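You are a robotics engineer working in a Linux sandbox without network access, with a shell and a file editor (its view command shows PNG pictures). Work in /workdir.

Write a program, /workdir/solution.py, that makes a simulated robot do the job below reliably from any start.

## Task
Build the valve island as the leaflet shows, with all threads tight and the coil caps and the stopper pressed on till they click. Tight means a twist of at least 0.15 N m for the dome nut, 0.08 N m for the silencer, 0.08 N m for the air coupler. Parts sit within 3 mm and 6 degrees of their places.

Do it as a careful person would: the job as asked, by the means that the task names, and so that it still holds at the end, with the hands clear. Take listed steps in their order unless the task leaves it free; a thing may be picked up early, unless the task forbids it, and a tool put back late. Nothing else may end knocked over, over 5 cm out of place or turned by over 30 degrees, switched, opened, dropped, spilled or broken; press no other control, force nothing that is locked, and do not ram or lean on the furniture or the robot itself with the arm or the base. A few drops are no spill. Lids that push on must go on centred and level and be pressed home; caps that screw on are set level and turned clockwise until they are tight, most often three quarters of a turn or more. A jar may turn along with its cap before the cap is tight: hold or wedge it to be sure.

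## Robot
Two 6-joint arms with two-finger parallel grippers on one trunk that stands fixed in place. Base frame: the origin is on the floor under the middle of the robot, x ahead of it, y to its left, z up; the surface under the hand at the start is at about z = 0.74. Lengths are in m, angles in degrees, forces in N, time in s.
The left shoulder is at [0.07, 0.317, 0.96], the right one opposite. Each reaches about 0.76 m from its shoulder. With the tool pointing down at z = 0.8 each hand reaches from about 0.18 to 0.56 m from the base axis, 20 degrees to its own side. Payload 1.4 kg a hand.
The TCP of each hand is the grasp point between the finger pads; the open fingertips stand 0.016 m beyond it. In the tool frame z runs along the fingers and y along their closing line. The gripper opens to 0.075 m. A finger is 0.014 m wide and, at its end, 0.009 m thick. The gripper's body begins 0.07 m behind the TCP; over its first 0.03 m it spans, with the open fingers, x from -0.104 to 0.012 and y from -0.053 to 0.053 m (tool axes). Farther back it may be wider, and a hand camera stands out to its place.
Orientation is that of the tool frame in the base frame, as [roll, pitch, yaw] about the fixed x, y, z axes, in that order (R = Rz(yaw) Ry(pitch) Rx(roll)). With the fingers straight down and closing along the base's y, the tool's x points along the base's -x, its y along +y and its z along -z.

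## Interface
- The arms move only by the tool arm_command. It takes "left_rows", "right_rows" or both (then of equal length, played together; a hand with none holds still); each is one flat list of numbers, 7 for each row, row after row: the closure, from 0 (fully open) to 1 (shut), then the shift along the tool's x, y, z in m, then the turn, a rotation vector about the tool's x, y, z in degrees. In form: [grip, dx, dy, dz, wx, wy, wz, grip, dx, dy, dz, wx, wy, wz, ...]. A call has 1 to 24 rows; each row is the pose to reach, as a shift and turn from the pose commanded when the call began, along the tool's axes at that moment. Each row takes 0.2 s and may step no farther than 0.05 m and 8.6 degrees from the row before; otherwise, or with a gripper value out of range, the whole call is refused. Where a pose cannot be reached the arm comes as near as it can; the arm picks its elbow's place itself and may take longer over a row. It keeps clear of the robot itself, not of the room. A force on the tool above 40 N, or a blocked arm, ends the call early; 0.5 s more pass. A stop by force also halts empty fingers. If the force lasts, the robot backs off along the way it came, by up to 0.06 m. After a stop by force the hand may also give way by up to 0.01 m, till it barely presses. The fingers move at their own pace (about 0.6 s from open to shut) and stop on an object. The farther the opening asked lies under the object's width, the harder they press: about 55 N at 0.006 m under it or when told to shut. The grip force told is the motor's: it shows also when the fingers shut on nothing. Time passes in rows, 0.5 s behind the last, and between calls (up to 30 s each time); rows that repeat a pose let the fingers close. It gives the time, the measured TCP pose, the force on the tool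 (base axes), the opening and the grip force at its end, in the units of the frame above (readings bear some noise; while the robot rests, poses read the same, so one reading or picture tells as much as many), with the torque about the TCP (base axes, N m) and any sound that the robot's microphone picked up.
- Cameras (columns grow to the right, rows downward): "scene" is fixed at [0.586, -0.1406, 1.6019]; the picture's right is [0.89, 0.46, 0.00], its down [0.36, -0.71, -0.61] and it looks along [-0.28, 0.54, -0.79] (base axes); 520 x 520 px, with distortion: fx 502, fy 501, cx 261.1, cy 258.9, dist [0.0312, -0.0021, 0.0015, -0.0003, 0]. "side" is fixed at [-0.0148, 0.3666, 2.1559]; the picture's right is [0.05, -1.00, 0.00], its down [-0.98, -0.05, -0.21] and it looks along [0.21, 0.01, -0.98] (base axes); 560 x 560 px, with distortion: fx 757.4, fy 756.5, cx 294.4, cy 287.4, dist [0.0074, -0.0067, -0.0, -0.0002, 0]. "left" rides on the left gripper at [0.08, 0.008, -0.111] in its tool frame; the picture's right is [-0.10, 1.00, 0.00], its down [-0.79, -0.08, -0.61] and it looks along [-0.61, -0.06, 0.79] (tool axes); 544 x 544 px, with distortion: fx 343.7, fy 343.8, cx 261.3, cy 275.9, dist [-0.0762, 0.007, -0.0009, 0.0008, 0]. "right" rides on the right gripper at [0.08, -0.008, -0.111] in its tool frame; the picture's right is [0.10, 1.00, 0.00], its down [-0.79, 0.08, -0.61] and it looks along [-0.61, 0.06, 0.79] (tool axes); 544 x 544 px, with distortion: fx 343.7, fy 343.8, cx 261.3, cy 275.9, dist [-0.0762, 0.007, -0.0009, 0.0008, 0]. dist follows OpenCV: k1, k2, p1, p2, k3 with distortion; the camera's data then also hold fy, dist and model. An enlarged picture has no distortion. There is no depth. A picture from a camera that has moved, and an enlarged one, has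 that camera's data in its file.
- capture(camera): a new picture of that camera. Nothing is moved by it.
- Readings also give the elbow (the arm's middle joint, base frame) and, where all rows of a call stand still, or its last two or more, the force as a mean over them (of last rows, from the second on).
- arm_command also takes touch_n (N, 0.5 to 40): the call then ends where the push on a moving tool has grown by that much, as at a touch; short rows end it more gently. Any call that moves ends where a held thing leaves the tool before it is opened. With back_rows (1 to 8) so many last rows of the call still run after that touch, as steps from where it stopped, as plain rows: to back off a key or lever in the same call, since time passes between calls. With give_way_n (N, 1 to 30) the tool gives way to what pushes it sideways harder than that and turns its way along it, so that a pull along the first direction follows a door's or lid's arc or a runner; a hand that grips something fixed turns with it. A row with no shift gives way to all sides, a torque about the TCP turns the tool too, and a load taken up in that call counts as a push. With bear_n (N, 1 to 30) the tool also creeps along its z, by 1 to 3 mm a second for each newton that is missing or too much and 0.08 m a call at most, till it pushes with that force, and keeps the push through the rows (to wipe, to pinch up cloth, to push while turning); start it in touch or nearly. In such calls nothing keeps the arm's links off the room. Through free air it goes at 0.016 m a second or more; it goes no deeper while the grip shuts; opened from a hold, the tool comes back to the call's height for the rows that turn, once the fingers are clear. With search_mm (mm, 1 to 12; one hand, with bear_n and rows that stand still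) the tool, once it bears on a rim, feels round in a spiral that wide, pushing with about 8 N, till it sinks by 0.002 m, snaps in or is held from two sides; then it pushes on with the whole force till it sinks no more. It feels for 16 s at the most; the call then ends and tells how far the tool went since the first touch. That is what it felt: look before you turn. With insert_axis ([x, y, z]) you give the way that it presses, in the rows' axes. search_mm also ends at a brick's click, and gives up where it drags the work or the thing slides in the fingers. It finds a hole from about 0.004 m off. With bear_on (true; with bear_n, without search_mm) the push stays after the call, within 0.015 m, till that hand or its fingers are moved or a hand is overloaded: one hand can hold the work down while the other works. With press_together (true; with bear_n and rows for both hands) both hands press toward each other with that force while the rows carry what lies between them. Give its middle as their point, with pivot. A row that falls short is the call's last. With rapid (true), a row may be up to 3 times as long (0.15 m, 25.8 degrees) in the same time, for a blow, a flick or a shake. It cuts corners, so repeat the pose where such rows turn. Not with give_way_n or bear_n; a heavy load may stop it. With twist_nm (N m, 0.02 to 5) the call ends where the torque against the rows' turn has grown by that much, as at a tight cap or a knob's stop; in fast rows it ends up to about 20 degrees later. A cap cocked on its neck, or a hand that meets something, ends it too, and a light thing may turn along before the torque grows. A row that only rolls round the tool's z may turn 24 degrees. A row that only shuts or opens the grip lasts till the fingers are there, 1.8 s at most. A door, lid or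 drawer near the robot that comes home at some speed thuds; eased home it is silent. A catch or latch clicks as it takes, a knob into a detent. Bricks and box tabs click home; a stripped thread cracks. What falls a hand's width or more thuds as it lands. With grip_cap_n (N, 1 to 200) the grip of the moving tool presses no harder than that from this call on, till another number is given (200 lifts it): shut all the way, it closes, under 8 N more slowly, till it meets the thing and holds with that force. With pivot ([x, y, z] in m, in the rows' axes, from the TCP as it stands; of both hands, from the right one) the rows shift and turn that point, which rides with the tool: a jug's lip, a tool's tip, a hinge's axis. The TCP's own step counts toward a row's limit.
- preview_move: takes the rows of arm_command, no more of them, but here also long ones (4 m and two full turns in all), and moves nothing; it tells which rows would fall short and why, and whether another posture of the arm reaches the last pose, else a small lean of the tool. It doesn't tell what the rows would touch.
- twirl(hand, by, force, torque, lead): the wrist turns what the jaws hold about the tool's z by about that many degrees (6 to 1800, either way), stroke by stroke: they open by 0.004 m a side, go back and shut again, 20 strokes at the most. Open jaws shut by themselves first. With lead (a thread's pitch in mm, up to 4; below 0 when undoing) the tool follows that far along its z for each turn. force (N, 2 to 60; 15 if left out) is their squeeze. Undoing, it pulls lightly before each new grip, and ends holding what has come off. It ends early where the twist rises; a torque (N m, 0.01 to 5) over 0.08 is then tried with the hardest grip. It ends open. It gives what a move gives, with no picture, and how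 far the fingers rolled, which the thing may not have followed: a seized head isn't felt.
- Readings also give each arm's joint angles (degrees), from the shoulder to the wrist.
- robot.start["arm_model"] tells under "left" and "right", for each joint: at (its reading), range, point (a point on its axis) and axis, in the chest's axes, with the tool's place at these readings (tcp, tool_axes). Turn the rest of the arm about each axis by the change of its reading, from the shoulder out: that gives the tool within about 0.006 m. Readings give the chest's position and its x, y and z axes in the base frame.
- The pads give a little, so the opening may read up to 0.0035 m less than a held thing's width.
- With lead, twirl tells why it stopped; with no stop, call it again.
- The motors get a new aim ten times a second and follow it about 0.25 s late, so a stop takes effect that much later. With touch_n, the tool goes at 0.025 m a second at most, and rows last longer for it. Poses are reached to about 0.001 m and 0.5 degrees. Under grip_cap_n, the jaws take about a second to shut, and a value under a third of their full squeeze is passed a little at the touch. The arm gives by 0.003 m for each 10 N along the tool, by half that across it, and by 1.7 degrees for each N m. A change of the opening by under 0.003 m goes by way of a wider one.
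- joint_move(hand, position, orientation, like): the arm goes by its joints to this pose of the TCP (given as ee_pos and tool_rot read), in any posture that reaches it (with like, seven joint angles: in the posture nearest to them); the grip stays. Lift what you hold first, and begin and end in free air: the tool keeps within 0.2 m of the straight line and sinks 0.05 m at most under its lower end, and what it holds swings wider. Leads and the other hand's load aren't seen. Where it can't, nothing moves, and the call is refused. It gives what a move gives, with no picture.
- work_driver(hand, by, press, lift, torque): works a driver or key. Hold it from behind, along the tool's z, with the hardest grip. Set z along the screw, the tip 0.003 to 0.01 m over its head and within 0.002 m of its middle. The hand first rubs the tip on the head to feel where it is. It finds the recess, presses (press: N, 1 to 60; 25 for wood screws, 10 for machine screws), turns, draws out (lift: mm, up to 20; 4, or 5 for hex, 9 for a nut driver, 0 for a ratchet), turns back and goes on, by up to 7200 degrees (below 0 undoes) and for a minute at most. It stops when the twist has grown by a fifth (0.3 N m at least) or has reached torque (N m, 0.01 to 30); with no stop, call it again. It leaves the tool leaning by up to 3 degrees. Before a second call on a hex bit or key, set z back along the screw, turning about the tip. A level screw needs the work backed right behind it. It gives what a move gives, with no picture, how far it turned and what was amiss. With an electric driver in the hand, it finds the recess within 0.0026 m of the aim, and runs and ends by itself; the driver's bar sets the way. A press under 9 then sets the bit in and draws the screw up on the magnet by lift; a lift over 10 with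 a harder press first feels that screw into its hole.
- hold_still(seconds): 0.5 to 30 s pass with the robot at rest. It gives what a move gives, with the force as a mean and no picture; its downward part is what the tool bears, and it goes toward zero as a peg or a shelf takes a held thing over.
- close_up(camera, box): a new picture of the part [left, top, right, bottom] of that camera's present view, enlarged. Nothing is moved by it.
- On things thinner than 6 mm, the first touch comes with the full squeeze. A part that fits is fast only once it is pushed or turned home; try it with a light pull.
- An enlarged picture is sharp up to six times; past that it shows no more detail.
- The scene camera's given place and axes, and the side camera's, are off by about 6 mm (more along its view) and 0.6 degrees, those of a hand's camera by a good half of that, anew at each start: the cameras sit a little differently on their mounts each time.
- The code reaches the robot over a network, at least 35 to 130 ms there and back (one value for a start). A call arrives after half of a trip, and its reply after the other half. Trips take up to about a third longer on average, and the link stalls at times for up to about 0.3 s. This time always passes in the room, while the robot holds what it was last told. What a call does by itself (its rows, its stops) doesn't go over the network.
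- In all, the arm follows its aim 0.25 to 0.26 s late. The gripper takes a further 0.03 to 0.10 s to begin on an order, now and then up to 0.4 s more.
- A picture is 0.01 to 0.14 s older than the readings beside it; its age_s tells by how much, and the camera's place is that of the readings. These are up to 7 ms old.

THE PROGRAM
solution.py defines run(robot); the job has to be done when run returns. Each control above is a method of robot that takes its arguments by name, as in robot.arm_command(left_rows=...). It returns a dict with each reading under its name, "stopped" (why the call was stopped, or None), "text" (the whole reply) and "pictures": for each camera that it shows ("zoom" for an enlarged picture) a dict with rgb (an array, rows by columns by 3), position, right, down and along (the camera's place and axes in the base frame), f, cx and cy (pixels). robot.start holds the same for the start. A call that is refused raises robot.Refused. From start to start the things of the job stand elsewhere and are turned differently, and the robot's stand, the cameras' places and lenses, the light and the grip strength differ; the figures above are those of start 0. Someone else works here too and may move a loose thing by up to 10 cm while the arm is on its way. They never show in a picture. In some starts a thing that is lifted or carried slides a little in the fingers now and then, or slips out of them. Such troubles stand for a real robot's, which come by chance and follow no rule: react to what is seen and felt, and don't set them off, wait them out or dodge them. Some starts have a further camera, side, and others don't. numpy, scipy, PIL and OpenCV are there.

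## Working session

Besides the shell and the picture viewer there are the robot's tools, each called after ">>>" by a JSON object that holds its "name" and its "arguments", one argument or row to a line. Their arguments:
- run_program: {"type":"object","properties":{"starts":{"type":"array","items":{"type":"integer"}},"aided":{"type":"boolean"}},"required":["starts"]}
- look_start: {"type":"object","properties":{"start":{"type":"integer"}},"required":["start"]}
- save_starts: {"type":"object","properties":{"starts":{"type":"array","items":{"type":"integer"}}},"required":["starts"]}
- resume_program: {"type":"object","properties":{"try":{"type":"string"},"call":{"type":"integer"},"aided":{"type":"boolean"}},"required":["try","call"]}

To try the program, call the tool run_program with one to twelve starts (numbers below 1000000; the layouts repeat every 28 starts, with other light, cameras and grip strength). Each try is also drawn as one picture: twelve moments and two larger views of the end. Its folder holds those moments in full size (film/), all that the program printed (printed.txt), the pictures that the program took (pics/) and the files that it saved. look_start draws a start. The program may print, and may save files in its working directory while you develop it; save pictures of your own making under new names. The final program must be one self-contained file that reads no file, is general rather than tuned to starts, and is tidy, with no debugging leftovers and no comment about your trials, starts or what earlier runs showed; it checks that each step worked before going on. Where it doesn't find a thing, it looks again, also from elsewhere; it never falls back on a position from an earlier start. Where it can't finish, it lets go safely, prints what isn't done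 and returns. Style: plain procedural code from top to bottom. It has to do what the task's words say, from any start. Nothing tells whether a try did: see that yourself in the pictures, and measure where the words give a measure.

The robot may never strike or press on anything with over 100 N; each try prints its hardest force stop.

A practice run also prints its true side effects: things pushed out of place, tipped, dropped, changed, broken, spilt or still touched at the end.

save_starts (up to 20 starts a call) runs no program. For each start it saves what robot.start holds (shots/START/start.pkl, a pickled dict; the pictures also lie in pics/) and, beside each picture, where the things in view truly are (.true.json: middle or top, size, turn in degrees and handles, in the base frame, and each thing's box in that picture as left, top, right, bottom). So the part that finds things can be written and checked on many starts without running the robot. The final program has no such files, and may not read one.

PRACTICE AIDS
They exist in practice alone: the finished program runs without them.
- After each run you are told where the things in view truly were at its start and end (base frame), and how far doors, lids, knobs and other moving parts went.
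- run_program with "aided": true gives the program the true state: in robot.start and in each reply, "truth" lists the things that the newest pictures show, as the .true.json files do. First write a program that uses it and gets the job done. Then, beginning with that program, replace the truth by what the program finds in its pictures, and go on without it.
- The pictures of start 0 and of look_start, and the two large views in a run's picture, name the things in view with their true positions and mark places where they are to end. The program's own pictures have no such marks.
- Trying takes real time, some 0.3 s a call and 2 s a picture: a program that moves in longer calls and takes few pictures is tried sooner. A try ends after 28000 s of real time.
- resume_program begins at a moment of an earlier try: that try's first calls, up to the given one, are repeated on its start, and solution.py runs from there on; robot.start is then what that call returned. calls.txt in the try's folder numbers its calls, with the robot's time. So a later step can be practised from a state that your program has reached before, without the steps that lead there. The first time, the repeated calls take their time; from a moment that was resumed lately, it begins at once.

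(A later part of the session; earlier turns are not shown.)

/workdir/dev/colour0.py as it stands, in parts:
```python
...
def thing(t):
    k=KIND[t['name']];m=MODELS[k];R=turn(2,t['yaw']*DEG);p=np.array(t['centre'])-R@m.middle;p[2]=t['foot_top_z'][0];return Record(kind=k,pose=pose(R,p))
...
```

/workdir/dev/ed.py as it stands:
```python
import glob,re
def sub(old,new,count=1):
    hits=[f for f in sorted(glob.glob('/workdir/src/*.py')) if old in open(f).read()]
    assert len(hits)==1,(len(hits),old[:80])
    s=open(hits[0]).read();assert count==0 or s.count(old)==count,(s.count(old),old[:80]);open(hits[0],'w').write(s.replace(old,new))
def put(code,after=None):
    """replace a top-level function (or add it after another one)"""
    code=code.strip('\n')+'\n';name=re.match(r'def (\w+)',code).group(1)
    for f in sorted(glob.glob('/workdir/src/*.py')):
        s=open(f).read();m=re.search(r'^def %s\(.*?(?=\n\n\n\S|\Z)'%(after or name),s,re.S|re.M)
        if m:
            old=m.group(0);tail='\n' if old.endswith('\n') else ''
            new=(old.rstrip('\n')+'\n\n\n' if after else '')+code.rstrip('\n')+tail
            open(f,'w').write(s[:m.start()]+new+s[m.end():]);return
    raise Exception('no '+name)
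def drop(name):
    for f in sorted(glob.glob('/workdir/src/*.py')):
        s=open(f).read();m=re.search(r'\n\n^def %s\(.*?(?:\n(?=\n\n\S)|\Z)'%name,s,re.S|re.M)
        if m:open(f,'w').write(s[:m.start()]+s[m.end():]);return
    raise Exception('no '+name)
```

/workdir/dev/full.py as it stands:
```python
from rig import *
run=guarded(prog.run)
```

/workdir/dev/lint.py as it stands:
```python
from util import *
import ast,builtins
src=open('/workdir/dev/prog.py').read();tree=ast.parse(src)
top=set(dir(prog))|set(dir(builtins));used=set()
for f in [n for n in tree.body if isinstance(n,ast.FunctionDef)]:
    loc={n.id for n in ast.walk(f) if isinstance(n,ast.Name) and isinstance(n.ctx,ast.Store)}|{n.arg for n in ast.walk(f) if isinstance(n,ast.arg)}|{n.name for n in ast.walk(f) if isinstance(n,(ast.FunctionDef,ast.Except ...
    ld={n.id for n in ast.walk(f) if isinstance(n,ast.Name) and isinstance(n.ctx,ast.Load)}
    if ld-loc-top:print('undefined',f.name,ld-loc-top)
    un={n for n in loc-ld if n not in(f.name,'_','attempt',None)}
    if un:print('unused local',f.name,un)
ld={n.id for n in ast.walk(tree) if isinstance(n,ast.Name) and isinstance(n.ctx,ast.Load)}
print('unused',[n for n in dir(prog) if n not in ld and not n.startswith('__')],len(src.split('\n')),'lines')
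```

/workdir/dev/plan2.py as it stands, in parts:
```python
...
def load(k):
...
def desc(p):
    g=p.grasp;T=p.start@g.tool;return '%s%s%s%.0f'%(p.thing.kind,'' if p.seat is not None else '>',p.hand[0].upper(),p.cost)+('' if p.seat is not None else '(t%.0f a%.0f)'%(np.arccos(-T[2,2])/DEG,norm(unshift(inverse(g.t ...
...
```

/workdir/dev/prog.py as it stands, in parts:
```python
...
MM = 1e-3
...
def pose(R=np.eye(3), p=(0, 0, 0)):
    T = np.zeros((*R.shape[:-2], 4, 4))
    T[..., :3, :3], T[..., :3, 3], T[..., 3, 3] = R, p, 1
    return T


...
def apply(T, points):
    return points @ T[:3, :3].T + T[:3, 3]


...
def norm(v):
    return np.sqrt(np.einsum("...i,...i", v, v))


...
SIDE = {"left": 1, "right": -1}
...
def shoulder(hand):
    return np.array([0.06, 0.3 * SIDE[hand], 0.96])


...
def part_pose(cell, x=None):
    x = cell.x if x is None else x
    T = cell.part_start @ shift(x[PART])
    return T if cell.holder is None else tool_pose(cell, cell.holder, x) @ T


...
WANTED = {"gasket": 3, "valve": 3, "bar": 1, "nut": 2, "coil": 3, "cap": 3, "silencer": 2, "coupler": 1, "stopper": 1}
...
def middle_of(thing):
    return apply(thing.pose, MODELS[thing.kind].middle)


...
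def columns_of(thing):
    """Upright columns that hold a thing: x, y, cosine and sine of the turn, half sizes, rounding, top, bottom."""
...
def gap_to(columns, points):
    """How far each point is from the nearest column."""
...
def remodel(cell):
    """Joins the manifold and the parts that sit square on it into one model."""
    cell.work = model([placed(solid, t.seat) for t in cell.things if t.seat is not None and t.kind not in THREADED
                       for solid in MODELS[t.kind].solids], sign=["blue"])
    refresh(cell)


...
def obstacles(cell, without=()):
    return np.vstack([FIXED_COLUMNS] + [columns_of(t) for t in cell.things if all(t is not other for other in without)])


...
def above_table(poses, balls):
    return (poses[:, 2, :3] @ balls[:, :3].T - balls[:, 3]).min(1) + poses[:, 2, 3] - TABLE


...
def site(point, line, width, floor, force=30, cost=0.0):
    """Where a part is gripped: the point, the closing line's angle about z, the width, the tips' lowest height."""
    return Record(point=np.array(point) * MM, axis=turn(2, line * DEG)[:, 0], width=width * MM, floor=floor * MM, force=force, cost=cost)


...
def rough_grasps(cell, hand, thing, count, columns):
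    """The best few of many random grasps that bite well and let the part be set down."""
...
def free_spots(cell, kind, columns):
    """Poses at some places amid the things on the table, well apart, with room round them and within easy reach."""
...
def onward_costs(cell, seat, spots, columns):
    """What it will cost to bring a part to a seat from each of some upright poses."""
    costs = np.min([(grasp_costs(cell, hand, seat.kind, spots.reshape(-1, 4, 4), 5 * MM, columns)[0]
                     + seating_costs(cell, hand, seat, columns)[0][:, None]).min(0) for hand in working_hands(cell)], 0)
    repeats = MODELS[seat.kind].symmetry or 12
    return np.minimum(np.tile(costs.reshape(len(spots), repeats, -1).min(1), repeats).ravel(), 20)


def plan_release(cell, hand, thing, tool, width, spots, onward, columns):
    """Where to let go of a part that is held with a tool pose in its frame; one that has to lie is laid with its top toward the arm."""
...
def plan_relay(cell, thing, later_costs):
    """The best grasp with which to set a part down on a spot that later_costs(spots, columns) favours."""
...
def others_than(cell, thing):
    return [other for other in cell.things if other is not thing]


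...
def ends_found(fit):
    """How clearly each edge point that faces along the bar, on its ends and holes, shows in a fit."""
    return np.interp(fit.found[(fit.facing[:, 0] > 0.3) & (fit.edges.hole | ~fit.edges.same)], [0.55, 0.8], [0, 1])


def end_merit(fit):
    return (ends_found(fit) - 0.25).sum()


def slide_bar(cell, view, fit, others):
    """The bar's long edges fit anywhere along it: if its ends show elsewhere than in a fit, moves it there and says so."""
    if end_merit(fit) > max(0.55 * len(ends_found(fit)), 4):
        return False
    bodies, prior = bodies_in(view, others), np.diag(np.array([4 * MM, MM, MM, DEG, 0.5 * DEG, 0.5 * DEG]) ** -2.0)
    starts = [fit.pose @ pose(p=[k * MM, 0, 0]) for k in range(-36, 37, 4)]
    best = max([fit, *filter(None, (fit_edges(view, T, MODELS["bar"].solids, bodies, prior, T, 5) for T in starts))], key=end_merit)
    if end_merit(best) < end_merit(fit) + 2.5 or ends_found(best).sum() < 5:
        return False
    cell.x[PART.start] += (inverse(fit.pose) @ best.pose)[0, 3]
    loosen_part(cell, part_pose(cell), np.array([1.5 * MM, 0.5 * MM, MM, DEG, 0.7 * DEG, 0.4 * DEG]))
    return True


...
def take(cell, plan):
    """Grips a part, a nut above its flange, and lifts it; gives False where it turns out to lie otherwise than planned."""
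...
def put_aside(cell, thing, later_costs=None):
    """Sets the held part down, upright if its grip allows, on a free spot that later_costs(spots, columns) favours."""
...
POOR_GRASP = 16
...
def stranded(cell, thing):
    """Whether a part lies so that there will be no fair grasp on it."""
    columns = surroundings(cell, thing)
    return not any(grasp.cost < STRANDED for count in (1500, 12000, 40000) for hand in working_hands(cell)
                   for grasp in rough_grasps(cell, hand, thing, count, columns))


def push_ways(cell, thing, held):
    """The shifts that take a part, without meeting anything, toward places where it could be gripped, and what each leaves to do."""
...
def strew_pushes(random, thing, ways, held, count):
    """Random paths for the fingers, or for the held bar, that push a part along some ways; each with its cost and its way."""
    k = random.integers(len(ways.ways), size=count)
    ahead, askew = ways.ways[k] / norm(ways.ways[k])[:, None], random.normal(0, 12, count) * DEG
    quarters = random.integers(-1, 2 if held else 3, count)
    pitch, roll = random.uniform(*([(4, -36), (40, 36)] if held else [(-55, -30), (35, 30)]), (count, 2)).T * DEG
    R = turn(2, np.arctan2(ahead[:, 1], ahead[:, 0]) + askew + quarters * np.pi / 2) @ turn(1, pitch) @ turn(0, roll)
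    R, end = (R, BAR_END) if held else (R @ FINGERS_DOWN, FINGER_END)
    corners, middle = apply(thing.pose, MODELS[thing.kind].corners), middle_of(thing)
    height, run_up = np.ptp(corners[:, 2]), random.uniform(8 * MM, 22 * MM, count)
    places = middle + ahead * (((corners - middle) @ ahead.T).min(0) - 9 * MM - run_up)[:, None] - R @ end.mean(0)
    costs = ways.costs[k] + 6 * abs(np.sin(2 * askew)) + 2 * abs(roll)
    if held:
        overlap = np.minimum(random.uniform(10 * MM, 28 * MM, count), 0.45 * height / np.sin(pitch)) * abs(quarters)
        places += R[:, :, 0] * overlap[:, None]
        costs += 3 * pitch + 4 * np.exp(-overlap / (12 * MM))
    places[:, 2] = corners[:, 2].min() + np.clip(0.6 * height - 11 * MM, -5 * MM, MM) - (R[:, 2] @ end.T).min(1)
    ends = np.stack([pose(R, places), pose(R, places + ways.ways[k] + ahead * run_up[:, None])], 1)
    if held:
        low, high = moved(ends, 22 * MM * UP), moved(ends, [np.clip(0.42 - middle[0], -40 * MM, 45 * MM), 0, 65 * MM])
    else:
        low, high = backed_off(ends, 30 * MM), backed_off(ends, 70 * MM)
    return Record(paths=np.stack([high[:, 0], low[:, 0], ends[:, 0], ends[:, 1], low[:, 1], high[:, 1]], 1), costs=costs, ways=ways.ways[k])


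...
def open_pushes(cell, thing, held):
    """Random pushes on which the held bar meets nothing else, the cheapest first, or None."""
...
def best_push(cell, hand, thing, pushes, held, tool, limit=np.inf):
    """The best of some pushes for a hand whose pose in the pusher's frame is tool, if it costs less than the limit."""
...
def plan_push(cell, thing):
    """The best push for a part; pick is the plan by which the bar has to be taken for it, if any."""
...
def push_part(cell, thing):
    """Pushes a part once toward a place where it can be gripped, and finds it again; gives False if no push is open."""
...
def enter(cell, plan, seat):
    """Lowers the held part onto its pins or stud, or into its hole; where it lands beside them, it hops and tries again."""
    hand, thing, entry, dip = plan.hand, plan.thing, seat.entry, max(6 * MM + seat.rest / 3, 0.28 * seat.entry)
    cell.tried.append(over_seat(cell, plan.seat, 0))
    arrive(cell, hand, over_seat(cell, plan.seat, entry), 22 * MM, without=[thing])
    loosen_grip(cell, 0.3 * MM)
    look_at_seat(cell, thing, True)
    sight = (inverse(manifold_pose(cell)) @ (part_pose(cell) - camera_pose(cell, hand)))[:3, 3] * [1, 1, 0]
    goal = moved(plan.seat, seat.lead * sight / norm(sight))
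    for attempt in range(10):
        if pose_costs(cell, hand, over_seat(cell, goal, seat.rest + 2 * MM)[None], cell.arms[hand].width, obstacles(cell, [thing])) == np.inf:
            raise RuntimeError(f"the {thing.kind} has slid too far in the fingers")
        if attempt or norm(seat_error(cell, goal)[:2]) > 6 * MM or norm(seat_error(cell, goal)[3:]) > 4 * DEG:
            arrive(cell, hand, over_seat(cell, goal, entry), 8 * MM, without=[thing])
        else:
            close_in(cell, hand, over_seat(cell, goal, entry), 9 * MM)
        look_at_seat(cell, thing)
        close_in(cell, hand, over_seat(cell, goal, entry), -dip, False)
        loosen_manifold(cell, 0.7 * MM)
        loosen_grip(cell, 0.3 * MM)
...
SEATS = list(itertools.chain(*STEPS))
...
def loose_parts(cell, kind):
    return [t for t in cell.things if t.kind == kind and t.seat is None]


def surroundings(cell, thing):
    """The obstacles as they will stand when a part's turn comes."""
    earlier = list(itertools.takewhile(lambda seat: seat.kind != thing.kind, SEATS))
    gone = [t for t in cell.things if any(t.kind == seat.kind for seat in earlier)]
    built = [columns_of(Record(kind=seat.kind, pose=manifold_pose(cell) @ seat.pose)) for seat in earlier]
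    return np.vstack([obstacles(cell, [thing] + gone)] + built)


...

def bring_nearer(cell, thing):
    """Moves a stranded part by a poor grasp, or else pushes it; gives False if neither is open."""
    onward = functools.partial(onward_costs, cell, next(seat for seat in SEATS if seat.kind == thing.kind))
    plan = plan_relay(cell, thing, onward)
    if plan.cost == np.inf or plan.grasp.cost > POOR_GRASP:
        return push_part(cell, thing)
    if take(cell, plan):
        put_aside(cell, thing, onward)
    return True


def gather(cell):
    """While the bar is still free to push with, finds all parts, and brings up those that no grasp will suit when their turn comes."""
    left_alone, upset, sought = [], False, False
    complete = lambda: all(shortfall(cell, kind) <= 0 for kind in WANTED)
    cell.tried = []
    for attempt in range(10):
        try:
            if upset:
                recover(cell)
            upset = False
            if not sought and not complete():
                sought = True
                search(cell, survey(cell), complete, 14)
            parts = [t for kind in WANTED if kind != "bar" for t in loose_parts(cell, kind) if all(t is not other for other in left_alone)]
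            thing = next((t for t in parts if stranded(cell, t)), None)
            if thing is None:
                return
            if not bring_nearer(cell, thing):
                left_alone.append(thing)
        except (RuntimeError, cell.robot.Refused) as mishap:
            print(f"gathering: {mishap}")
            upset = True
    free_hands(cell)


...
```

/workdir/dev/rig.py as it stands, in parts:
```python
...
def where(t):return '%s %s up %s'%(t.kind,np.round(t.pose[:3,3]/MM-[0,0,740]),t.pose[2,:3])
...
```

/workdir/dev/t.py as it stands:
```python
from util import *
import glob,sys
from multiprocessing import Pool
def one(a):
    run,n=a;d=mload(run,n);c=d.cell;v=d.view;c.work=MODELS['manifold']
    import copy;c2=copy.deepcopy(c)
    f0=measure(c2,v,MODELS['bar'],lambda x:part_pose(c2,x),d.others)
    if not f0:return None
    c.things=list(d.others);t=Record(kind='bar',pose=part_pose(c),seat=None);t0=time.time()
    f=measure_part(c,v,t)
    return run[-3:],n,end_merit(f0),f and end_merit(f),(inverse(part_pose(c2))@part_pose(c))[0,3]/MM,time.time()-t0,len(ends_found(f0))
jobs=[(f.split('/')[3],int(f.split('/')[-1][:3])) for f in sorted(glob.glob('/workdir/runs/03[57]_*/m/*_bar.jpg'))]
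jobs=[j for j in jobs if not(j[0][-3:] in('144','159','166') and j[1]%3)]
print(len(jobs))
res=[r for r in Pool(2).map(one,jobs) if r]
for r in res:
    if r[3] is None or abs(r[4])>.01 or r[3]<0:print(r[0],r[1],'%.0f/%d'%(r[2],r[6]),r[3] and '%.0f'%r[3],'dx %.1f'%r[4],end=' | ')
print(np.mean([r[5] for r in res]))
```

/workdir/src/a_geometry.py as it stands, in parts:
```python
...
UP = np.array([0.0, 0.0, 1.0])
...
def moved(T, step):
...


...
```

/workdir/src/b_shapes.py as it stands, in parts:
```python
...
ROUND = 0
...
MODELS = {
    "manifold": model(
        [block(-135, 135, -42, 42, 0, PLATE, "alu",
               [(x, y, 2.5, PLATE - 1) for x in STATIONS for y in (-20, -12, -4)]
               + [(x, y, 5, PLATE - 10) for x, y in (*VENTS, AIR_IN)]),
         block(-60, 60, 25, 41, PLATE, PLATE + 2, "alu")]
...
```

```bash
cd /workdir/dev; cat > e.py <<'E'
from ed import *
sub('''    if end_merit(fit) > max(0.55 * len(ends_found(fit)), 4):
        return False
''','''    if len(ends_found(fit)) < 4 or part_pose(cell)[2, 2] < 0.5 or end_merit(fit) > max(0.55 * len(ends_found(fit)), 4):
        return False
''')
put('''
def bring_nearer(cell, thing):
    """Moves a stranded part by a poor grasp, or else pushes it or makes room for that; gives False if none of these is open."""
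    return relay(cell, thing) or push_part(cell, thing) or make_room(cell, thing)
''')
put('''
def relay(cell, thing, shunned=None):
    """Sets a part down where it will be easy to take, and far from a shunned place; gives False if no grasp is open on it."""
    def onward(spots, columns):
        costs = onward_costs(cell, next(seat for seat in SEATS if seat.kind == thing.kind), spots, columns)
        return costs if shunned is None else costs + np.interp(norm(spots[..., :3, 3] - shunned).ravel(), [0.12, 0.3], [15, 0])
    plan = plan_relay(cell, thing, onward)
    if plan.cost == np.inf or plan.grasp.cost > POOR_GRASP:
        return False
    if take(cell, plan):
        put_aside(cell, thing, onward)
    return True
''','recheck')
put('''
def make_room(cell, thing):
    """Moves the nearest loose part out of a stranded one's way; gives False if there is none to move."""
    distance = lambda other: norm(middle_of(other) - middle_of(thing))
    near = [t for t in others_than(cell, thing) if t.kind in WANTED and t.seat is None and distance(t) < 0.14]
    return any(relay(cell, other, middle_of(thing)) for other in sorted(near, key=distance))
''','relay')
put('''
def may_roll_off(cell, thing):
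    """Whether a round part lies on its side, far out and so near another part that taking that one may set it rolling."""
    loose = [columns_of(t) for t in others_than(cell, thing) if t.kind in WANTED and t.seat is None]
    return (MODELS[thing.kind].symmetry == ROUND and thing.pose[2, 2] < 0.5 and len(loose) > 0
            and min(norm((middle_of(thing) - shoulder(hand))[:2]) for hand in SIDE) > 0.58
            and gap_to(np.vstack(loose), middle_of(thing) * [1, 1, 0]) < 35 * MM)
''','bring_nearer')
sub("if stranded(cell, t)), None)","if may_roll_off(cell, t) or stranded(cell, t)), None)")
sub('''    for attempt in range(10):
        try:
            if upset:''','''    for attempt in range(14):
        try:
            if upset:''')
E
python e.py; python lint.py; cd ..; grep -n "symmetry\|ROUND" src/b_shapes.py | head -20; cat > dev/t2.py <<'E'
from top import *
c=pickle.load(open('/workdir/runs/037_start178/ck00.pkl','rb'))['cell'];remodel(c);c.tried=[]
print([t.kind for t in c.things if t.kind in WANTED and may_roll_off(c,t)])
print([(k,[t.kind for t in c.things if t.kind in WANTED and may_roll_off(c,t)]) for k in (1,3,6,10,17) for c in [load(k)]])
c=pickle.load(open('/workdir/runs/037_start174/push57.pkl','rb'));remodel(c);c.tried=[]
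th=[t for t in c.things if t.kind=='coil' and t.pose[0,3]<.17][0]
def fake_take(cell,plan):print('take',desc(plan),plan.grasp.cost);G.plan=plan;return True
def fake_put(cell,t,onward):
    p=G.plan;cols=obstacles(cell,[t]);spots=free_spots(cell,t.kind,cols);r=plan_release(cell,p.hand,t,p.grasp.squared,p.grasp.site.width,spots,onward(spots,cols),cols);t.pose=r.rest;print('put',t.kind,t.pose[:3,3],t.pose[2,2])
import types;G=types.SimpleNamespace()
g=relay.__globals__;g['take']=fake_take;g['put_aside']=fake_put
for i in range(4):
    t0=time.time();P=plan_push(c,th);print('push',P.cost,P.cost<1e9 and (P.way,P.hand,P.pick and P.pick.cost),time.time()-t0)
    if not make_room(c,th):break
E
OMP_NUM_THREADS=1 timeout 300 python dev/t2.py
```

```text
unused ['run'] 3262 lines
50:def model(solids, sign=(), symmetry=1, lying=()):
62:    return Record(solids=solids, sign=sign, symmetry=symmetry, lying=np.array(lying, float).reshape(-1, 3),
74:ROUND = 0
91:        sign=["green"], symmetry=2),
98:        sign=["black"], symmetry=2, lying=[(0, 1, 0)]),
102:        sign=["brass"], symmetry=6, lying=[(0, 1, 0.25)]),
108:        sign=["orange"], symmetry=ROUND, lying=[(0, 1, 0)]),
112:        sign=["copper"], symmetry=6, lying=[(0, 1, 0.06)]),
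116:        sign=["brass"], symmetry=6, lying=[(0, 1, 0)]),
119:        sign=["red"], symmetry=ROUND, lying=[(0, 1, 0), (0, 0, -1)]),
122:        sign=["wood"], symmetry=2),
125:        sign=["wood"], symmetry=2),
128:        sign=["slate"], symmetry=2),
132:        sign=["rubber"], symmetry=ROUND, lying=[(0, 1, -0.055)]),
['cap']
[(1, []), (3, []), (6, []), (10, ['cap']), (17, [])]
push inf False 10.329438924789429
take coil>L9(t19 a4) 3.177785006978649
put coil [0.49 0.2  0.74] 1.0
push inf False 8.022499084472656
take nut>L9(t13 a0) 2.9281142366997748
put nut [0.42 0.15 0.74] 1.0
push inf False 9.290799379348755
```

```bash
cd /workdir; cat > dev/t2.py <<'E'
from top import *
c=pickle.load(open('/workdir/runs/037_start174/push57.pkl','rb'));remodel(c);c.tried=[]
th=[t for t in c.things if t.kind=='coil' and t.pose[0,3]<.17][0]
bar=loose_parts(c,'bar')[0]
print(th.pose, np.ptp(apply(th.pose,MODELS['coil'].corners),axis=0))
def info(c):
    w=push_ways(c,th,[bar]);print('ways',len(w.ways), len(w.ways) and (np.round(w.ways[w.costs.argmin()]/MM),w.costs.min()))
    p=open_pushes(c,th,[bar]);print('open',p and (len(p.costs),p.costs[0]))
    if p:
        for hand in SIDE:
            r=[(round(best_push(c,hand,th,p,[bar],g.tool).cost,1)) for g in BAR_GRASPS];print(hand,r)
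    p=open_pushes(c,th,[]);print('fingers',p and [best_push(c,h,th,p,[],np.eye(4)).cost for h in SIDE])
    for n in (1500,12000,40000):
        print([(h,[round(g.cost,1) for g in rough_grasps(c,h,th,n,surroundings(c,th))]) for h in SIDE])
info(c)
c.things=[t for t in c.things if t is th or t is bar or t.kind not in WANTED or norm(middle_of(t)-middle_of(th))>.14]
info(c)
c.things=[t for t in c.things if t is th or t is bar or t.kind not in WANTED or norm(middle_of(t)-middle_of(th))>.25]
info(c)
E
OMP_NUM_THREADS=1 timeout 300 python dev/t2.py | sed 's/np.float64//g'; ls -d runs/*_start{6,34,62,90,146}; python dev/sm.py 035 | grep start146 | cut -c1-500
```

```text
[[-0.81 -0.58  0.    0.16]
 [ 0.58 -0.81  0.   -0.12]
 [-0.    0.    1.    0.74]
 [ 0.    0.    0.    1.  ]] [0.04 0.04 0.03]
ways 95 (array([ 43., -12.,   0.]), (1.4038577347857348))
open None
fingers [inf, inf]
[('left', []), ('right', [])]
[('left', []), ('right', [])]
[('left', []), ('right', [(21.0)])]
ways 147 (array([ 43., -12.,   0.]), (1.4038577347857348))
open None
fingers [inf, inf]
[('left', []), ('right', [])]
[('left', []), ('right', [])]
[('left', []), ('right', [(17.5)])]
ways 154 (array([ 43., -12.,   0.]), (1.4038577347857348))
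open None
fingers [inf, inf]
[('left', []), ('right', [])]
[('left', []), ('right', [])]
[('left', []), ('right', [])]
runs/027_start6
runs/030_start34
runs/035_start146
runs/036_start146
035_start146 t=2922/4763/965  open173 gas(s s) gas gas(r14) val(r8) val(r11 !253 stopped in row 11 (left hand): the held thing <arrive,travel> s r11) val(r12 e2) bar(s s.. e2) nut(15x2309) nut(16x2127) coi coi(r9) | coil s s.. !827 no coil is to be found<> s.. !900 no coil is to be found<> s.. !976 no coil is to be found<> s.. !1041 no coil is to be found<> s.. !1106 no coil is to be found<> !1106 CPU limit<> File "/workdir/dev/rig.py", line 67, in run try:f(Proxy(robot)) ~^^^^^^^^^^^^^^ File "/ls: cannot access 'runs/*_start62': No such file or directory
ls: cannot access 'runs/*_start90': No such file or directory
```

```bash
cd /workdir; python dev/sm.py 036 | grep start146 | cut -c1-500; grep -n "WORK near\|WORK push\|plan push\|no push\|SWEEP\|PUSHED\|take \|release" runs/036_start146/log.txt | cut -c1-200| head -20;  python dev/sm.py 027 | grep start6 | cut -c1-600; python dev/sm.py 030 | grep start34 | cut -c1-600; grep -n "def obstacles" -B2 -A32 src/i_routes.py; grep -n "^PLATFORM" -A3 src/*.py
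```

```text
036_start146 t=455/674/175  open96 | hard !72 the coil is not in the fingers as it was<put_aside,lower_onto> s s r10 !108 stopped in row 7 (left hand): the held thing l<arrive,travel> s r12 r18 r13
37:[57 96/199/52] WORK near coil [ 156. -122.   -0.] up [ 0. -0.  1.]
38:[57 96/210/59]  take coil right gcost 13.0
49:[70 154/265/63] release cost 4.5 [ 255. -154.] lean 9 up 1.0
57:[74 169/285/67] release cost 2.0 [ 255. -154.] lean 0 up 1.0
63:[79 188/315/73] release cost 2.8 [ 255. -154.] lean 16 up 1.0
70:[94 202/358/88] WORK near stopper [732.  58.   8.] up [ 0.  1. -0.]
71:[94 202/361/90] WORK push stopper [732.  58.   8.] up [ 0.  1. -0.]
75:[98 227/401/111] no push
76:[98 227/401/111] PUSHED False ['stopper [732.  58.   8.] up [ 0.  1. -0.]']
79:[98 227/412/121]  take valve left gcost 4.1
89:[107 268/446/122] release cost 3.5 [500. 213.] lean 7 up 1.0
97:[121 279/489/143]  take valve right gcost 5.3
107:[131 317/521/145] release cost 4.6 [500. 192.] lean 5 up 1.0
117:[142 344/563/156]  take gasket left gcost 5.6
127:[151 369/585/158] release cost 9.6 [ 339. -151.] lean 14 up 1.0
139:[162 394/622/171]  take valve left gcost 4.7
152:[175 431/652/174] release cost 6.1 [416. 148.] lean 0 up 1.0
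027_start6 t=79/121/15  |  File "/workdir/dev/rig.py", line 67, in run try:f(Proxy(robot)) ~^^^^^^^^^^^^^^ File "/workdir/dev/exp13.py", line 4, in run cell=opening(robot) File "/workdir/dev/rig.py", line 127, in opening cell=new_cell(robot);view=get_bearings(cell);take_stock(cell,view);search(cell,view,lambda:all(short ~~~~~~^^^^^^^^^^^^^^^^^^^^^^^^^^^^^^^^^^^^^^^^^^^^^^^^^^^^^^^^^^^^^^^^^^^^ File "/workdir/runs/027_start6/prog_used.py", line 1747, in search need *= np.where(in_plain_view(cell, view, places) | (gap_to(obstacles(cell)[1:], places) < 0), 1, 4 ValueError: non-broadcastable outpu
030_start34 t=2198/4275/239  open86 gas gas(e3) gas(r12) val(r6 s r10) val(r10) val(r7) bar nut(19x2315) nut(17x2125) coi(e2) coi coi(r15 r18 !658 a pose was out of reach<arrive,travel> s r27 s s r21 s s r23 s s r24 !713 the fingers are held up on their way down<fetch,take> s r25 r26 e2) cap cap(e2) cap(e4) sil(13x1071) sil(e2 9x1080) cou(14x1078) sto(r10) 
32-
33-
34:def obstacles(cell, without=()):
35-    return np.vstack([FIXED_COLUMNS] + [columns_of(t) for t in cell.things if all(t is not other for other in without)])
36-
37-
38-def clearance(columns, poses, balls):
39-    """The narrowest gap between the balls and the columns at each tool pose; gaps over 3 cm are not told apart."""
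40-    gaps, columns = np.full(len(poses), 0.03), columns.astype(np.float32)
41-    halves = abs(columns[:, 2:4]) * columns[:, 4:5] + abs(columns[:, [3, 2]]) * columns[:, 5:6] + columns[:, 6:7] + 0.03
42-    for first in range(0, len(poses), 256):
43-        points = apply_all(poses[first:first + 256], balls[:, :3]).reshape(-1, 3).astype(np.float32)
44-        radii = np.resize(balls[:, 3].astype(np.float32), len(points))
45-        for kind in (columns[:, 7] < TABLE + 0.05, columns[:, 7] >= TABLE + 0.05):
46-            some = np.flatnonzero(points[:, 2] - radii < columns[kind, 7].max(initial=0) + 0.03)
47-            (x, y, z), r = points[some].T.copy(), radii[some]
48-            west, east, south, north, low = x - r, x + r, y - r, y + r, z - r
49-            starts, ends = columns[:, :2] - halves, columns[:, :2] + halves
50-            near = (ends > [west.min(initial=9), south.min(initial=9)]) & (starts < [east.max(initial=-9), north.max(initial=-9)])
51-            for k in np.flatnonzero(kind & near.all(1)):
52-                close = some[(low < columns[k, 7] + 0.03) & (east > starts[k, 0]) & (west < ends[k, 0]) & (north > starts[k, 1]) & (south < ends[k, 1])]
53-                if len(close):
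54-                    np.minimum.at(gaps, first + close // len(balls), (gap_to(columns[k:k + 1], points[close]) - radii[close]).astype(float))
55-    return gaps
56-
57-
58-def above_table(poses, balls):
59-    return (poses[:, 2, :3] @ balls[:, :3].T - balls[:, 3]).min(1) + poses[:, 2, 3] - TABLE
60-
61-
62-def platform_gaps(eyes, targets):
63-    """By how much lines of sight clear the platform."""
64-    return gap_to(FIXED_COLUMNS[:1], np.linspace(targets, eyes, 24)).min(0)
65-
66-
src/b_shapes.py:156:PLATFORM_TILES = [model([block(x, x + 85, y, y + 87, 793, 869, "black")]) for x in (-85, 0, 85) for y in range(-435, 435, 87)]
```

```bash
cd /workdir; grep -n "def table_gaps" -A5 src_bak10/j_grasps.py; grep -n "def hand_balls" -B12 -A22 src/*.py | cut -c1-200; sed -n 37,70p runs/036_start146/log.txt | cut -c1-200
```

```text
59:def table_gaps(poses, balls):
60-    """The hand's room over the table at each pose; the fingertips may touch it."""
61-    return np.where(above_table(poses, balls * [1, 1, 1, 0]) > -3 * MM, above_table(poses, balls[balls[:, 2] < -0.015]) + 2 * MM, -1)
62-
63-
64-def sight_gaps(tools, targets):
src/i_routes.py-1-
src/i_routes.py-2-
src/i_routes.py-3-# ---------------------------------------------------------------- keeping clear of things
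src/i_routes.py-4-
src/i_routes.py-5-FIXED_COLUMNS = np.array([[0.0415, 0, 1, 0, 0.1265, 0.434, 0, 0.868, 0.795], [-0.04, 0, 1, 0, 0, 0, 0.05, 2.5, 0]])
src/i_routes.py-6-FOLDED = np.array([0, -5, 102, 72, 0, 0]) * DEG
src/i_routes.py-7-PARKED = 95 * DEG
src/i_routes.py-8-FAR_SIDE = np.array([-10, 0, 10]) * MM
src/i_routes.py-9-
src/i_routes.py-10-
src/i_routes.py-11-@functools.lru_cache(64)
src/i_routes.py:12:def hand_balls(opening):
src/i_routes.py-13-    """Balls (x, y, z, radius) in the tool frame that hold the fingers, the gripper's body, the camera and the wrist."""
src/i_routes.py-14-    balls = []
src/i_routes.py-15-    for z in (16, 12.5, 9, 5, 1, -3, -8, -13, -19, -26, -34, -44, -58):
src/i_routes.py-16-        heel, thick = np.interp(z, [-44, 16], [-95, -7]), np.interp(z, [-44, -2, 16], [21, 9, 5])
src/i_routes.py-17-        balls += [(x, side * (opening / 2 / MM + y), z, 0.05 * (16 - z))
src/i_routes.py-18-                  for x in np.linspace(heel, 7, 4) for y in (0.2 * thick, thick) for side in (-1, 1)]
src/i_routes.py-19-    balls += [(x, y, -76, 12) for x in np.linspace(-98, 6, 6) for y in np.linspace(-47, 47, 6)]
src/i_routes.py-20-    balls += [(x, y, -130, 21) for x in (72, 88) for y in (-10, 10)] + [(x, 0, -150, 16) for x in (20, 45)]
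src/i_routes.py-21-    balls += [(-44, 0, z, 52) for z in (-125, -170, -215)]
src/i_routes.py-22-    return np.array(balls) * MM
src/i_routes.py-23-
src/i_routes.py-24-
src/i_routes.py-25-def arm_balls(hand, q):
src/i_routes.py-26-    """Middles and radii of coarse balls that hold a whole arm."""
src/i_routes.py-27-    T, _, (base, lift, elbow, wrist, _, _) = linkage(hand, q)
src/i_routes.py-28-    k = np.linspace(0, 1, 7)[:, None]
src/i_routes.py-29-    hand_points = apply(T, np.array([[-44, 0, -170], [-44, 0, -120], [-44, 25, -70], [-44, -25, -70], [-15, 25, -20], [-15, -25, -20], [70, 0, -135]]) * MM)
src/i_routes.py-30-    return (np.vstack([base - 0.06 * UP, lift + (elbow - lift) * k, elbow + (wrist - elbow) * k, hand_points]),
src/i_routes.py-31-            np.r_[np.full(15, 0.055), 0.06, 0.06, 0.065, 0.065, 0.04, 0.04, 0.035])
src/i_routes.py-32-
src/i_routes.py-33-
src/i_routes.py-34-def obstacles(cell, without=()):
[57 96/199/52] WORK near coil [ 156. -122.   -0.] up [ 0. -0.  1.]
[57 96/210/59]  take coil right gcost 13.0
[59 136/236/59]   drive right 32  err [-8.39 -1.33 -6.11] dq [ 0.72  0.38  1.5  -0.48 -0.01 -1.18] F [ 1.  -0.4  1. ] Mz 0.01 w 75.0 z 149.7 T
[61 136/243/61]   measure 19 coil OK q 0.48 sup 98 strain 0.9 moved [-2.14  2.41  0.63] [ 0.16  0.11 -3.89]
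[63 146/251/61]   drive right 24  err [ 1.58 -0.74  0.14] dq [-0.32 -0.15 -0.01 -0.08 -0.09  0.19] F [ 1.6 -0.1  0.7] Mz 0.00 w 35.1 z 47.4 T
[64 146/252/61]   measure 20 coil FAIL q 0.00 sup 0 strain 0.0 moved [0. 0. 0.] [0. 0. 0.]
[65 149/254/61]   drive right 6  err [1.06 1.01 2.46] dq [ 0.13 -0.79  0.07  0.2  -0.1  -0.44] F [0.4 0.1 0.3] Mz 0.00 w 35.1 z 29.7 T
[66 149/255/61]   measure 21 coil FAIL q 0.00 sup 0 strain 0.0 moved [0. 0. 0.] [0. 0. 0.]
[67 151/256/61]   drive right 6  err [4.51 1.37 6.9 ] dq [-0.3  -1.54 -0.45  1.4  -0.06 -0.18] F [ 3.1 -3.   7.9] Mz -0.09 w 34.9 z 21.1 
[68 152/258/61]   shut coil from 34.9 to 22.3 (22.0) site in tool [-0.13 -2.98 18.5 ]
[69 154/260/61]   drive right 4  err [ 7.71 -0.94  3.82] dq [-0.83 -0.82 -0.86  0.7  -0.38  0.79] F [ 0.1 -0.1 -1.4] Mz -0.05 w 22.1 z 55.3 T
[70 154/264/63]   measure 22 coil OK q 0.60 sup 75 strain 19.4 moved [0.92 5.02 1.44] [ 1.32  2.61 -4.44]
[70 154/265/63] release cost 4.5 [ 255. -154.] lean 9 up 1.0
[71 163/273/63]   drive right 22  err [-1.45 -0.93 -3.31] dq [-0.14 -0.01  0.77 -0.99  0.48  0.31] F [ 0.5 -0.3 -0.6] Mz 0.01 w 22.1 z 42.5 T
[72 163/275/64]   measure 23 coil FAIL q 0.35 sup 39 strain -1.0 moved [0. 0. 0.] [0. 0. 0.]
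[72 163/277/65]   measure 24 coil FAIL q 0.39 sup 110 strain -1.0 moved [0. 0. 0.] [0. 0. 0.]
[72 163/279/67]   measure 25 coil FAIL q 0.38 sup 123 strain -1.0 moved [0. 0. 0.] [0. 0. 0.]
[72 163/279/67] MISHAP RuntimeError('the coil is not in the fingers as it was') in ['put_aside', 'lower_onto', 'find_in_hand']
[72 163/279/67] RECOVER
[74 169/285/67]   drive right 4  err [-1.32 -2.59 -4.34] dq [-0.1   0.39  0.76 -0.82 -0.05  0.03] F [-0.3  0.5 -1.8] Mz -0.01 w 22.1 z 72.7 
[74 169/285/67] release cost 2.0 [ 255. -154.] lean 0 up 1.0
[76 178/296/67]   drive right 36  err [2.57 6.54 0.65] dq [ 1.89 -0.23 -0.12 -0.99 -0.17 -2.44] F [-0.1 -1.   0.4] Mz 0.02 w 22.1 z 41.1 
[77 178/301/70]   measure 26 coil FAIL q 0.38 sup 64 strain -1.0 moved [0. 0. 0.] [0. 0. 0.]
[77 178/307/72]   measure 27 coil OK q 0.43 sup 62 strain 5.9 moved [-0.78 -4.86  8.68] [-3.56 -2.29 -2.24]
[78 185/313/72]   drive right 7  err [-1.49  0.27 12.82] dq [-1.38 -1.68 -0.16  3.61  2.6   0.95] F [-3.5 -9.5 16.2] Mz -0.22 w 21.9 z 21.0 
[79 188/315/72]   drive right 4  err [ 2.23 -0.77  4.42] dq [-0.2  -0.69 -0.9   2.1  -0.05 -0.17] F [-0.5 -0.2 -1.8] Mz -0.02 w 22.0 z 60.4 T
[79 188/315/73] release cost 2.8 [ 255. -154.] lean 16 up 1.0
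[80 192/320/73]   drive right 18  err [ 2.51 -1.83  3.29] dq [-0.46 -0.54 -0.22  0.5  -0.1   0.5 ] F [ 0.3 -0.4  0.7] Mz 0.00 w 22.1 z 42.5 
[81 192/321/73]   measure 28 coil OK q 0.41 sup 64 strain 1.0 moved [ 0.04 -0.24  0.21] [-0.64 -0.36 -0.12]
[82 195/324/73]   drive right 6  err [-0.87  0.74  8.65] dq [-0.04 -1.01 -0.43  1.93  0.35 -0.34] F [ 1.2 -0.1  5.8] Mz 0.04 w 22.3 z 25.3 
[84 197/328/73]   drive right 5  err [-1.89 -1.24 -1.8 ] dq [-0.07  0.33  0.24 -0.04  0.02  0.08] F [ 0.5  0.2 -1. ] Mz -0.02 w 39.5 z 65.6 
[85 202/331/73]   drive right 15  err [-4.68  3.08  2.93] dq [-1.  -0.3 -0.4  0.9  0.   0.8] F [-0.2  0.5 -0.8] Mz 0.01 w 39.5 z 269.6 T
[94 202/350/81] STOCK 2 None gone [] new ['coil [ 251. -151.   -0.] up [0. 0. 1.]', 'cap [ 301. -212.   -0.] up [-0. -0.  1.]', 'nut [279. -93.  -0.] up [-0. -0.  1.]'] missing {}
[94 202/358/88] WORK near stopper [732.  58.   8.] up [ 0.  1. -0.]
```

```bash
cd /workdir/dev; cat > e.py <<'E'
from ed import *
put('''
def table_gaps(poses, balls):
    """The hand's room over the table at each pose; the fingertips may touch it, and then the heels must not get there first."""
    leeway = np.interp(above_table(poses, balls[balls[:, 2] > 0.015]), [1.5 * MM, 4.5 * MM], [-2 * MM, 2 * MM])
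    heels = above_table(poses, balls[(balls[:, 2] < 0) & (balls[:, 0] < -0.02)]) + leeway
    rest = np.minimum(above_table(poses, balls[balls[:, 2] < -0.015]) + 2 * MM, heels)
    return np.where(above_table(poses, balls * [1, 1, 1, 0]) > -3 * MM, rest, -1)
''')
E
python e.py; cd ..; cat > dev/t2.py <<'E'
from top import *
def show(c,th):
  for rep in range(2):
    for n in (12000,60000):
        print(n,[(h,[(round(g.cost,1),int(np.arccos(-(th.pose@g.tool)[2,2])/DEG),round(g.site.floor/MM)) for g in rough_grasps(c,h,th,n,cols)[:3]]) for h in SIDE for cols in [obstacles(c,[th])]])
c=pickle.load(open('/workdir/runs/037_start174/push57.pkl','rb'));remodel(c);c.tried=[]
th=[t for t in c.things if t.kind=='coil' and t.pose[0,3]<.17][0];show(c,th)
c.things=[t for t in c.things if t is th or t.kind not in WANTED or norm(middle_of(t)-middle_of(th))>.14];print('alone');show(c,th)
c=pickle.load(open('/workdir/runs/036_start146/near57.pkl','rb'));remodel(c);c.tried=[]
th=[t for t in c.things if t.kind=='coil' and t.pose[0,3]<.17][0];print('036');show(c,th)
E
OMP_NUM_THREADS=1 timeout 300 python dev/t2.py | sed 's/np.float64//g'
```

```text
12000 [('left', []), ('right', [])]
60000 [('left', []), ('right', [])]
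12000 [('left', []), ('right', [])]
60000 [('left', []), ('right', [((17.6), 33, 2)])]
alone
12000 [('left', []), ('right', [])]
60000 [('left', []), ('right', [((18.3), 27, 3), ((18.2), 35, 10)])]
12000 [('left', [((20.7), 31, 1)]), ('right', [])]
60000 [('left', []), ('right', [((16.6), 28, 2), ((18.7), 37, 6), ((20.2), 34, 7)])]
036
12000 [('left', []), ('right', [((16.2), 31, 10), ((16.9), 31, 12), ((18.5), 26, 10)])]
60000 [('left', []), ('right', [((15.4), 31, 2), ((16.0), 31, 9), ((15.7), 37, 10)])]
12000 [('left', []), ('right', [((14.6), 36, 12), ((15.2), 38, 11)])]
60000 [('left', []), ('right', [((13.3), 32, 2), ((13.6), 37, 11), ((14.3), 36, 14)])]
```

```bash
cd /workdir/dev; grep -n "def moved" -A6 ../src/a_geometry.py; cat > e.py <<'E'
from ed import *
sub('''        low, high = moved(ends, 22 * MM * UP), moved(ends, [np.clip(0.42 - middle[0], -40 * MM, 45 * MM), 0, 65 * MM])
''','''        lengthwise = (random.random(count) < 0.5 * (middle[0] < 0.2))[:, None, None]
        back = np.where(lengthwise, -R[:, None, :, 0] * [0.08, 0.08, 0], [np.clip(0.42 - middle[0], -40 * MM, 45 * MM), 0, 0])
        low, high = moved(ends, 22 * MM * UP + 0.25 * back * lengthwise), moved(ends, back + 65 * MM * UP)
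''')
E
python e.py; cd ..; cat > dev/t2.py <<'E'
from top import *
c=pickle.load(open('/workdir/runs/037_start174/push57.pkl','rb'));remodel(c);c.tried=[]
th=[t for t in c.things if t.kind=='coil' and t.pose[0,3]<.17][0]
def fake_take(cell,plan):print('take',desc(plan),plan.grasp.cost);G.plan=plan;return True
def fake_put(cell,t,onward):
    p=G.plan;cols=obstacles(cell,[t]);spots=free_spots(cell,t.kind,cols);r=plan_release(cell,p.hand,t,p.grasp.squared,p.grasp.site.width,spots,onward(spots,cols),cols);t.pose=r.rest;print('put',t.kind,t.pose[:3,3],t.pose[2,2])
import types;G=types.SimpleNamespace()
g=relay.__globals__;g['take']=fake_take;g['put_aside']=fake_put
bar=loose_parts(c,'bar')[0]
for i in range(3):
    p=open_pushes(c,th,[bar]);print('open',p and (len(p.costs),p.costs[0]))
    t0=time.time();P=plan_push(c,th);print('push',P.cost,P.cost<1e9 and (P.way,P.hand,P.pick and P.pick.cost),time.time()-t0)
    if not make_room(c,th):break
E
OMP_NUM_THREADS=1 timeout 300 python dev/t2.py | sed 's/np.float64//g'
```

```text
65:def moved(T, step):
66-    return pose(T[..., :3, :3], T[..., :3, 3] + step)
67-
68-
69-def spun(T, angle, centre=None):
70-    """T turned about the vertical through centre."""
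71-    centre = T[:3, 3] if centre is None else centre
open (33, (12.915678695505195))
push 27.352813252249216 (array([ 0.03, -0.1 ,  0.  ]), 'right', (4.059414393953754)) 10.560447931289673
take coil>L9(t15 a3) 3.1740554555518625
put coil [0.5  0.21 0.74] 1.0
open (144, (11.624817289101363))
push 22.530635691484648 (array([ 0.03, -0.12,  0.  ]), 'right', (4.059414393953754)) 10.993628025054932
take nut>L9(t8 a0) 2.9595113216193942
put nut [0.42 0.15 0.74] 1.0
open (121, (10.550182021245668))
push 21.202757775091868 (array([ 0.03, -0.1 ,  0.  ]), 'right', (4.059414393953754)) 10.338489770889282
```

```bash
cd /workdir/dev; cat > e.py <<'E'
from ed import *
sub('''        lengthwise = (random.random(count) < 0.5 * (middle[0] < 0.2))[:, None, None]
        back = np.where(lengthwise, -R[:, None, :, 0] * [0.08, 0.08, 0], [np.clip(0.42 - middle[0], -40 * MM, 45 * MM), 0, 0])
        low, high = moved(ends, 22 * MM * UP + 0.25 * back * lengthwise), moved(ends, back + 65 * MM * UP)
''','''        lengthwise, back = (random.random(count) < 0.5 * (middle[0] < 0.2))[:, None, None], -R[:, None, :, 0] * [1, 1, 0]
        low = moved(ends, np.where(lengthwise, 25 * MM * back + 12 * MM * UP, 22 * MM * UP))
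        high = moved(ends, np.where(lengthwise, 0.11 * back + 55 * MM * UP, [np.clip(0.42 - middle[0], -40 * MM, 45 * MM), 0, 65 * MM]))
''')
E
python e.py; cd ..; cat >> dev/t2.py <<'E'
p=open_pushes(c,th,[bar])
for k in range(0,min(len(p.costs),200),10):print(round(p.costs[k],1),np.round(p.ways[k]/MM),'pitch %.0f'%(-np.arcsin(p.paths[k,2][2,0])/DEG),np.round(p.paths[k,2][:2,0],2),np.round((p.paths[k,0]-p.paths[k,2])[:3,3]/MM))
E
OMP_NUM_THREADS=1 timeout 300 python dev/t2.py | sed 's/np.float64//g'
```

```text
open (698, (8.115909567449684))
push 23.50000607629533 (array([ 0.03, -0.08,  0.  ]), 'right', (4.059414393953754)) 9.848612785339355
take coil>L9(t15 a3) 3.1740554555518625
put coil [0.5  0.21 0.74] 1.0
open (1846, (5.548905995207147))
push 20.23532062329249 (array([0.04, 0.06, 0.  ]), 'right', (4.059414393953754)) 13.623524904251099
take nut>L9(t8 a0) 2.9595113216193942
put nut [0.42 0.15 0.74] 1.0
open (1715, (5.613856422248439))
push 18.36633651213291 (array([0.05, 0.08, 0.  ]), 'right', (4.059414393953754)) 15.145314455032349
5.8 [ 40. -97.   0.] pitch 17 [-0.88 -0.37] [97. 40. 55.]
7.1 [ 34. -83.   0.] pitch 17 [-0.86 -0.42] [94. 46. 55.]
7.5 [ 73. -95.   0.] pitch 9 [-0.88 -0.44] [97. 48. 55.]
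7.8 [74. 74.  0.] pitch 11 [-0.71  0.68] [ 78. -74.  55.]
8.2 [ 27. -36.   0.] pitch 16 [-0.8  -0.54] [88. 59. 55.]
8.3 [34. 83.  0.] pitch 12 [-0.9   0.39] [ 99. -43.  55.]
8.4 [37. 48.  0.] pitch 6 [-0.79  0.6 ] [ 87. -66.  55.]
8.5 [45. 78.  0.] pitch 10 [-0.81  0.56] [ 89. -61.  55.]
8.6 [ 53. -53.   0.] pitch 8 [-0.64 -0.75] [71. 83. 55.]
8.8 [  31. -116.    0.] pitch 15 [-0.94 -0.21] [104.  23.  55.]
8.9 [ 38. -65.   0.] pitch 17 [-0.85 -0.43] [94. 47. 55.]
9.0 [ 40. -97.   0.] pitch 23 [-0.78 -0.5 ] [85. 55. 55.]
9.1 [29. 69.  0.] pitch 16 [-0.91  0.31] [100. -34.  55.]
9.2 [45. 78.  0.] pitch 30 [-0.75  0.44] [ 82. -48.  55.]
9.3 [45. 78.  0.] pitch 22 [-0.83  0.4 ] [ 92. -44.  55.]
9.4 [ 53. -91.   0.] pitch 26 [-0.74 -0.51] [81. 56. 55.]
9.5 [45. 78.  0.] pitch 16 [-0.78  0.56] [ 86. -61.  55.]
9.6 [29. 69.  0.] pitch 8 [-0.93  0.33] [103. -37.  55.]
9.7 [23. 55.  0.] pitch 11 [-0.89  0.41] [ 98. -45.  55.]
9.8 [27. 36.  0.] pitch 11 [-0.81  0.55] [ 89. -61.  55.]
```

```bash
cd /workdir; python dev/lint.py 2>/dev/null || (cd dev; python lint.py); OMP_NUM_THREADS=1 timeout 170 python dev/t.py | cut -c1-3000
```

```text
unused ['run'] 3266 lines
415
```

```bash
cd /workdir; pkill -f dev/t.py; rm -rf src_bak11; cp -r src src_bak11; cat solution.py; df -h /workdir | tail -1
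```

```text
import sys;sys.path.insert(0,'/workdir/dev')
from full import run
/dev/vda        252G   13G   70G  15% /
```

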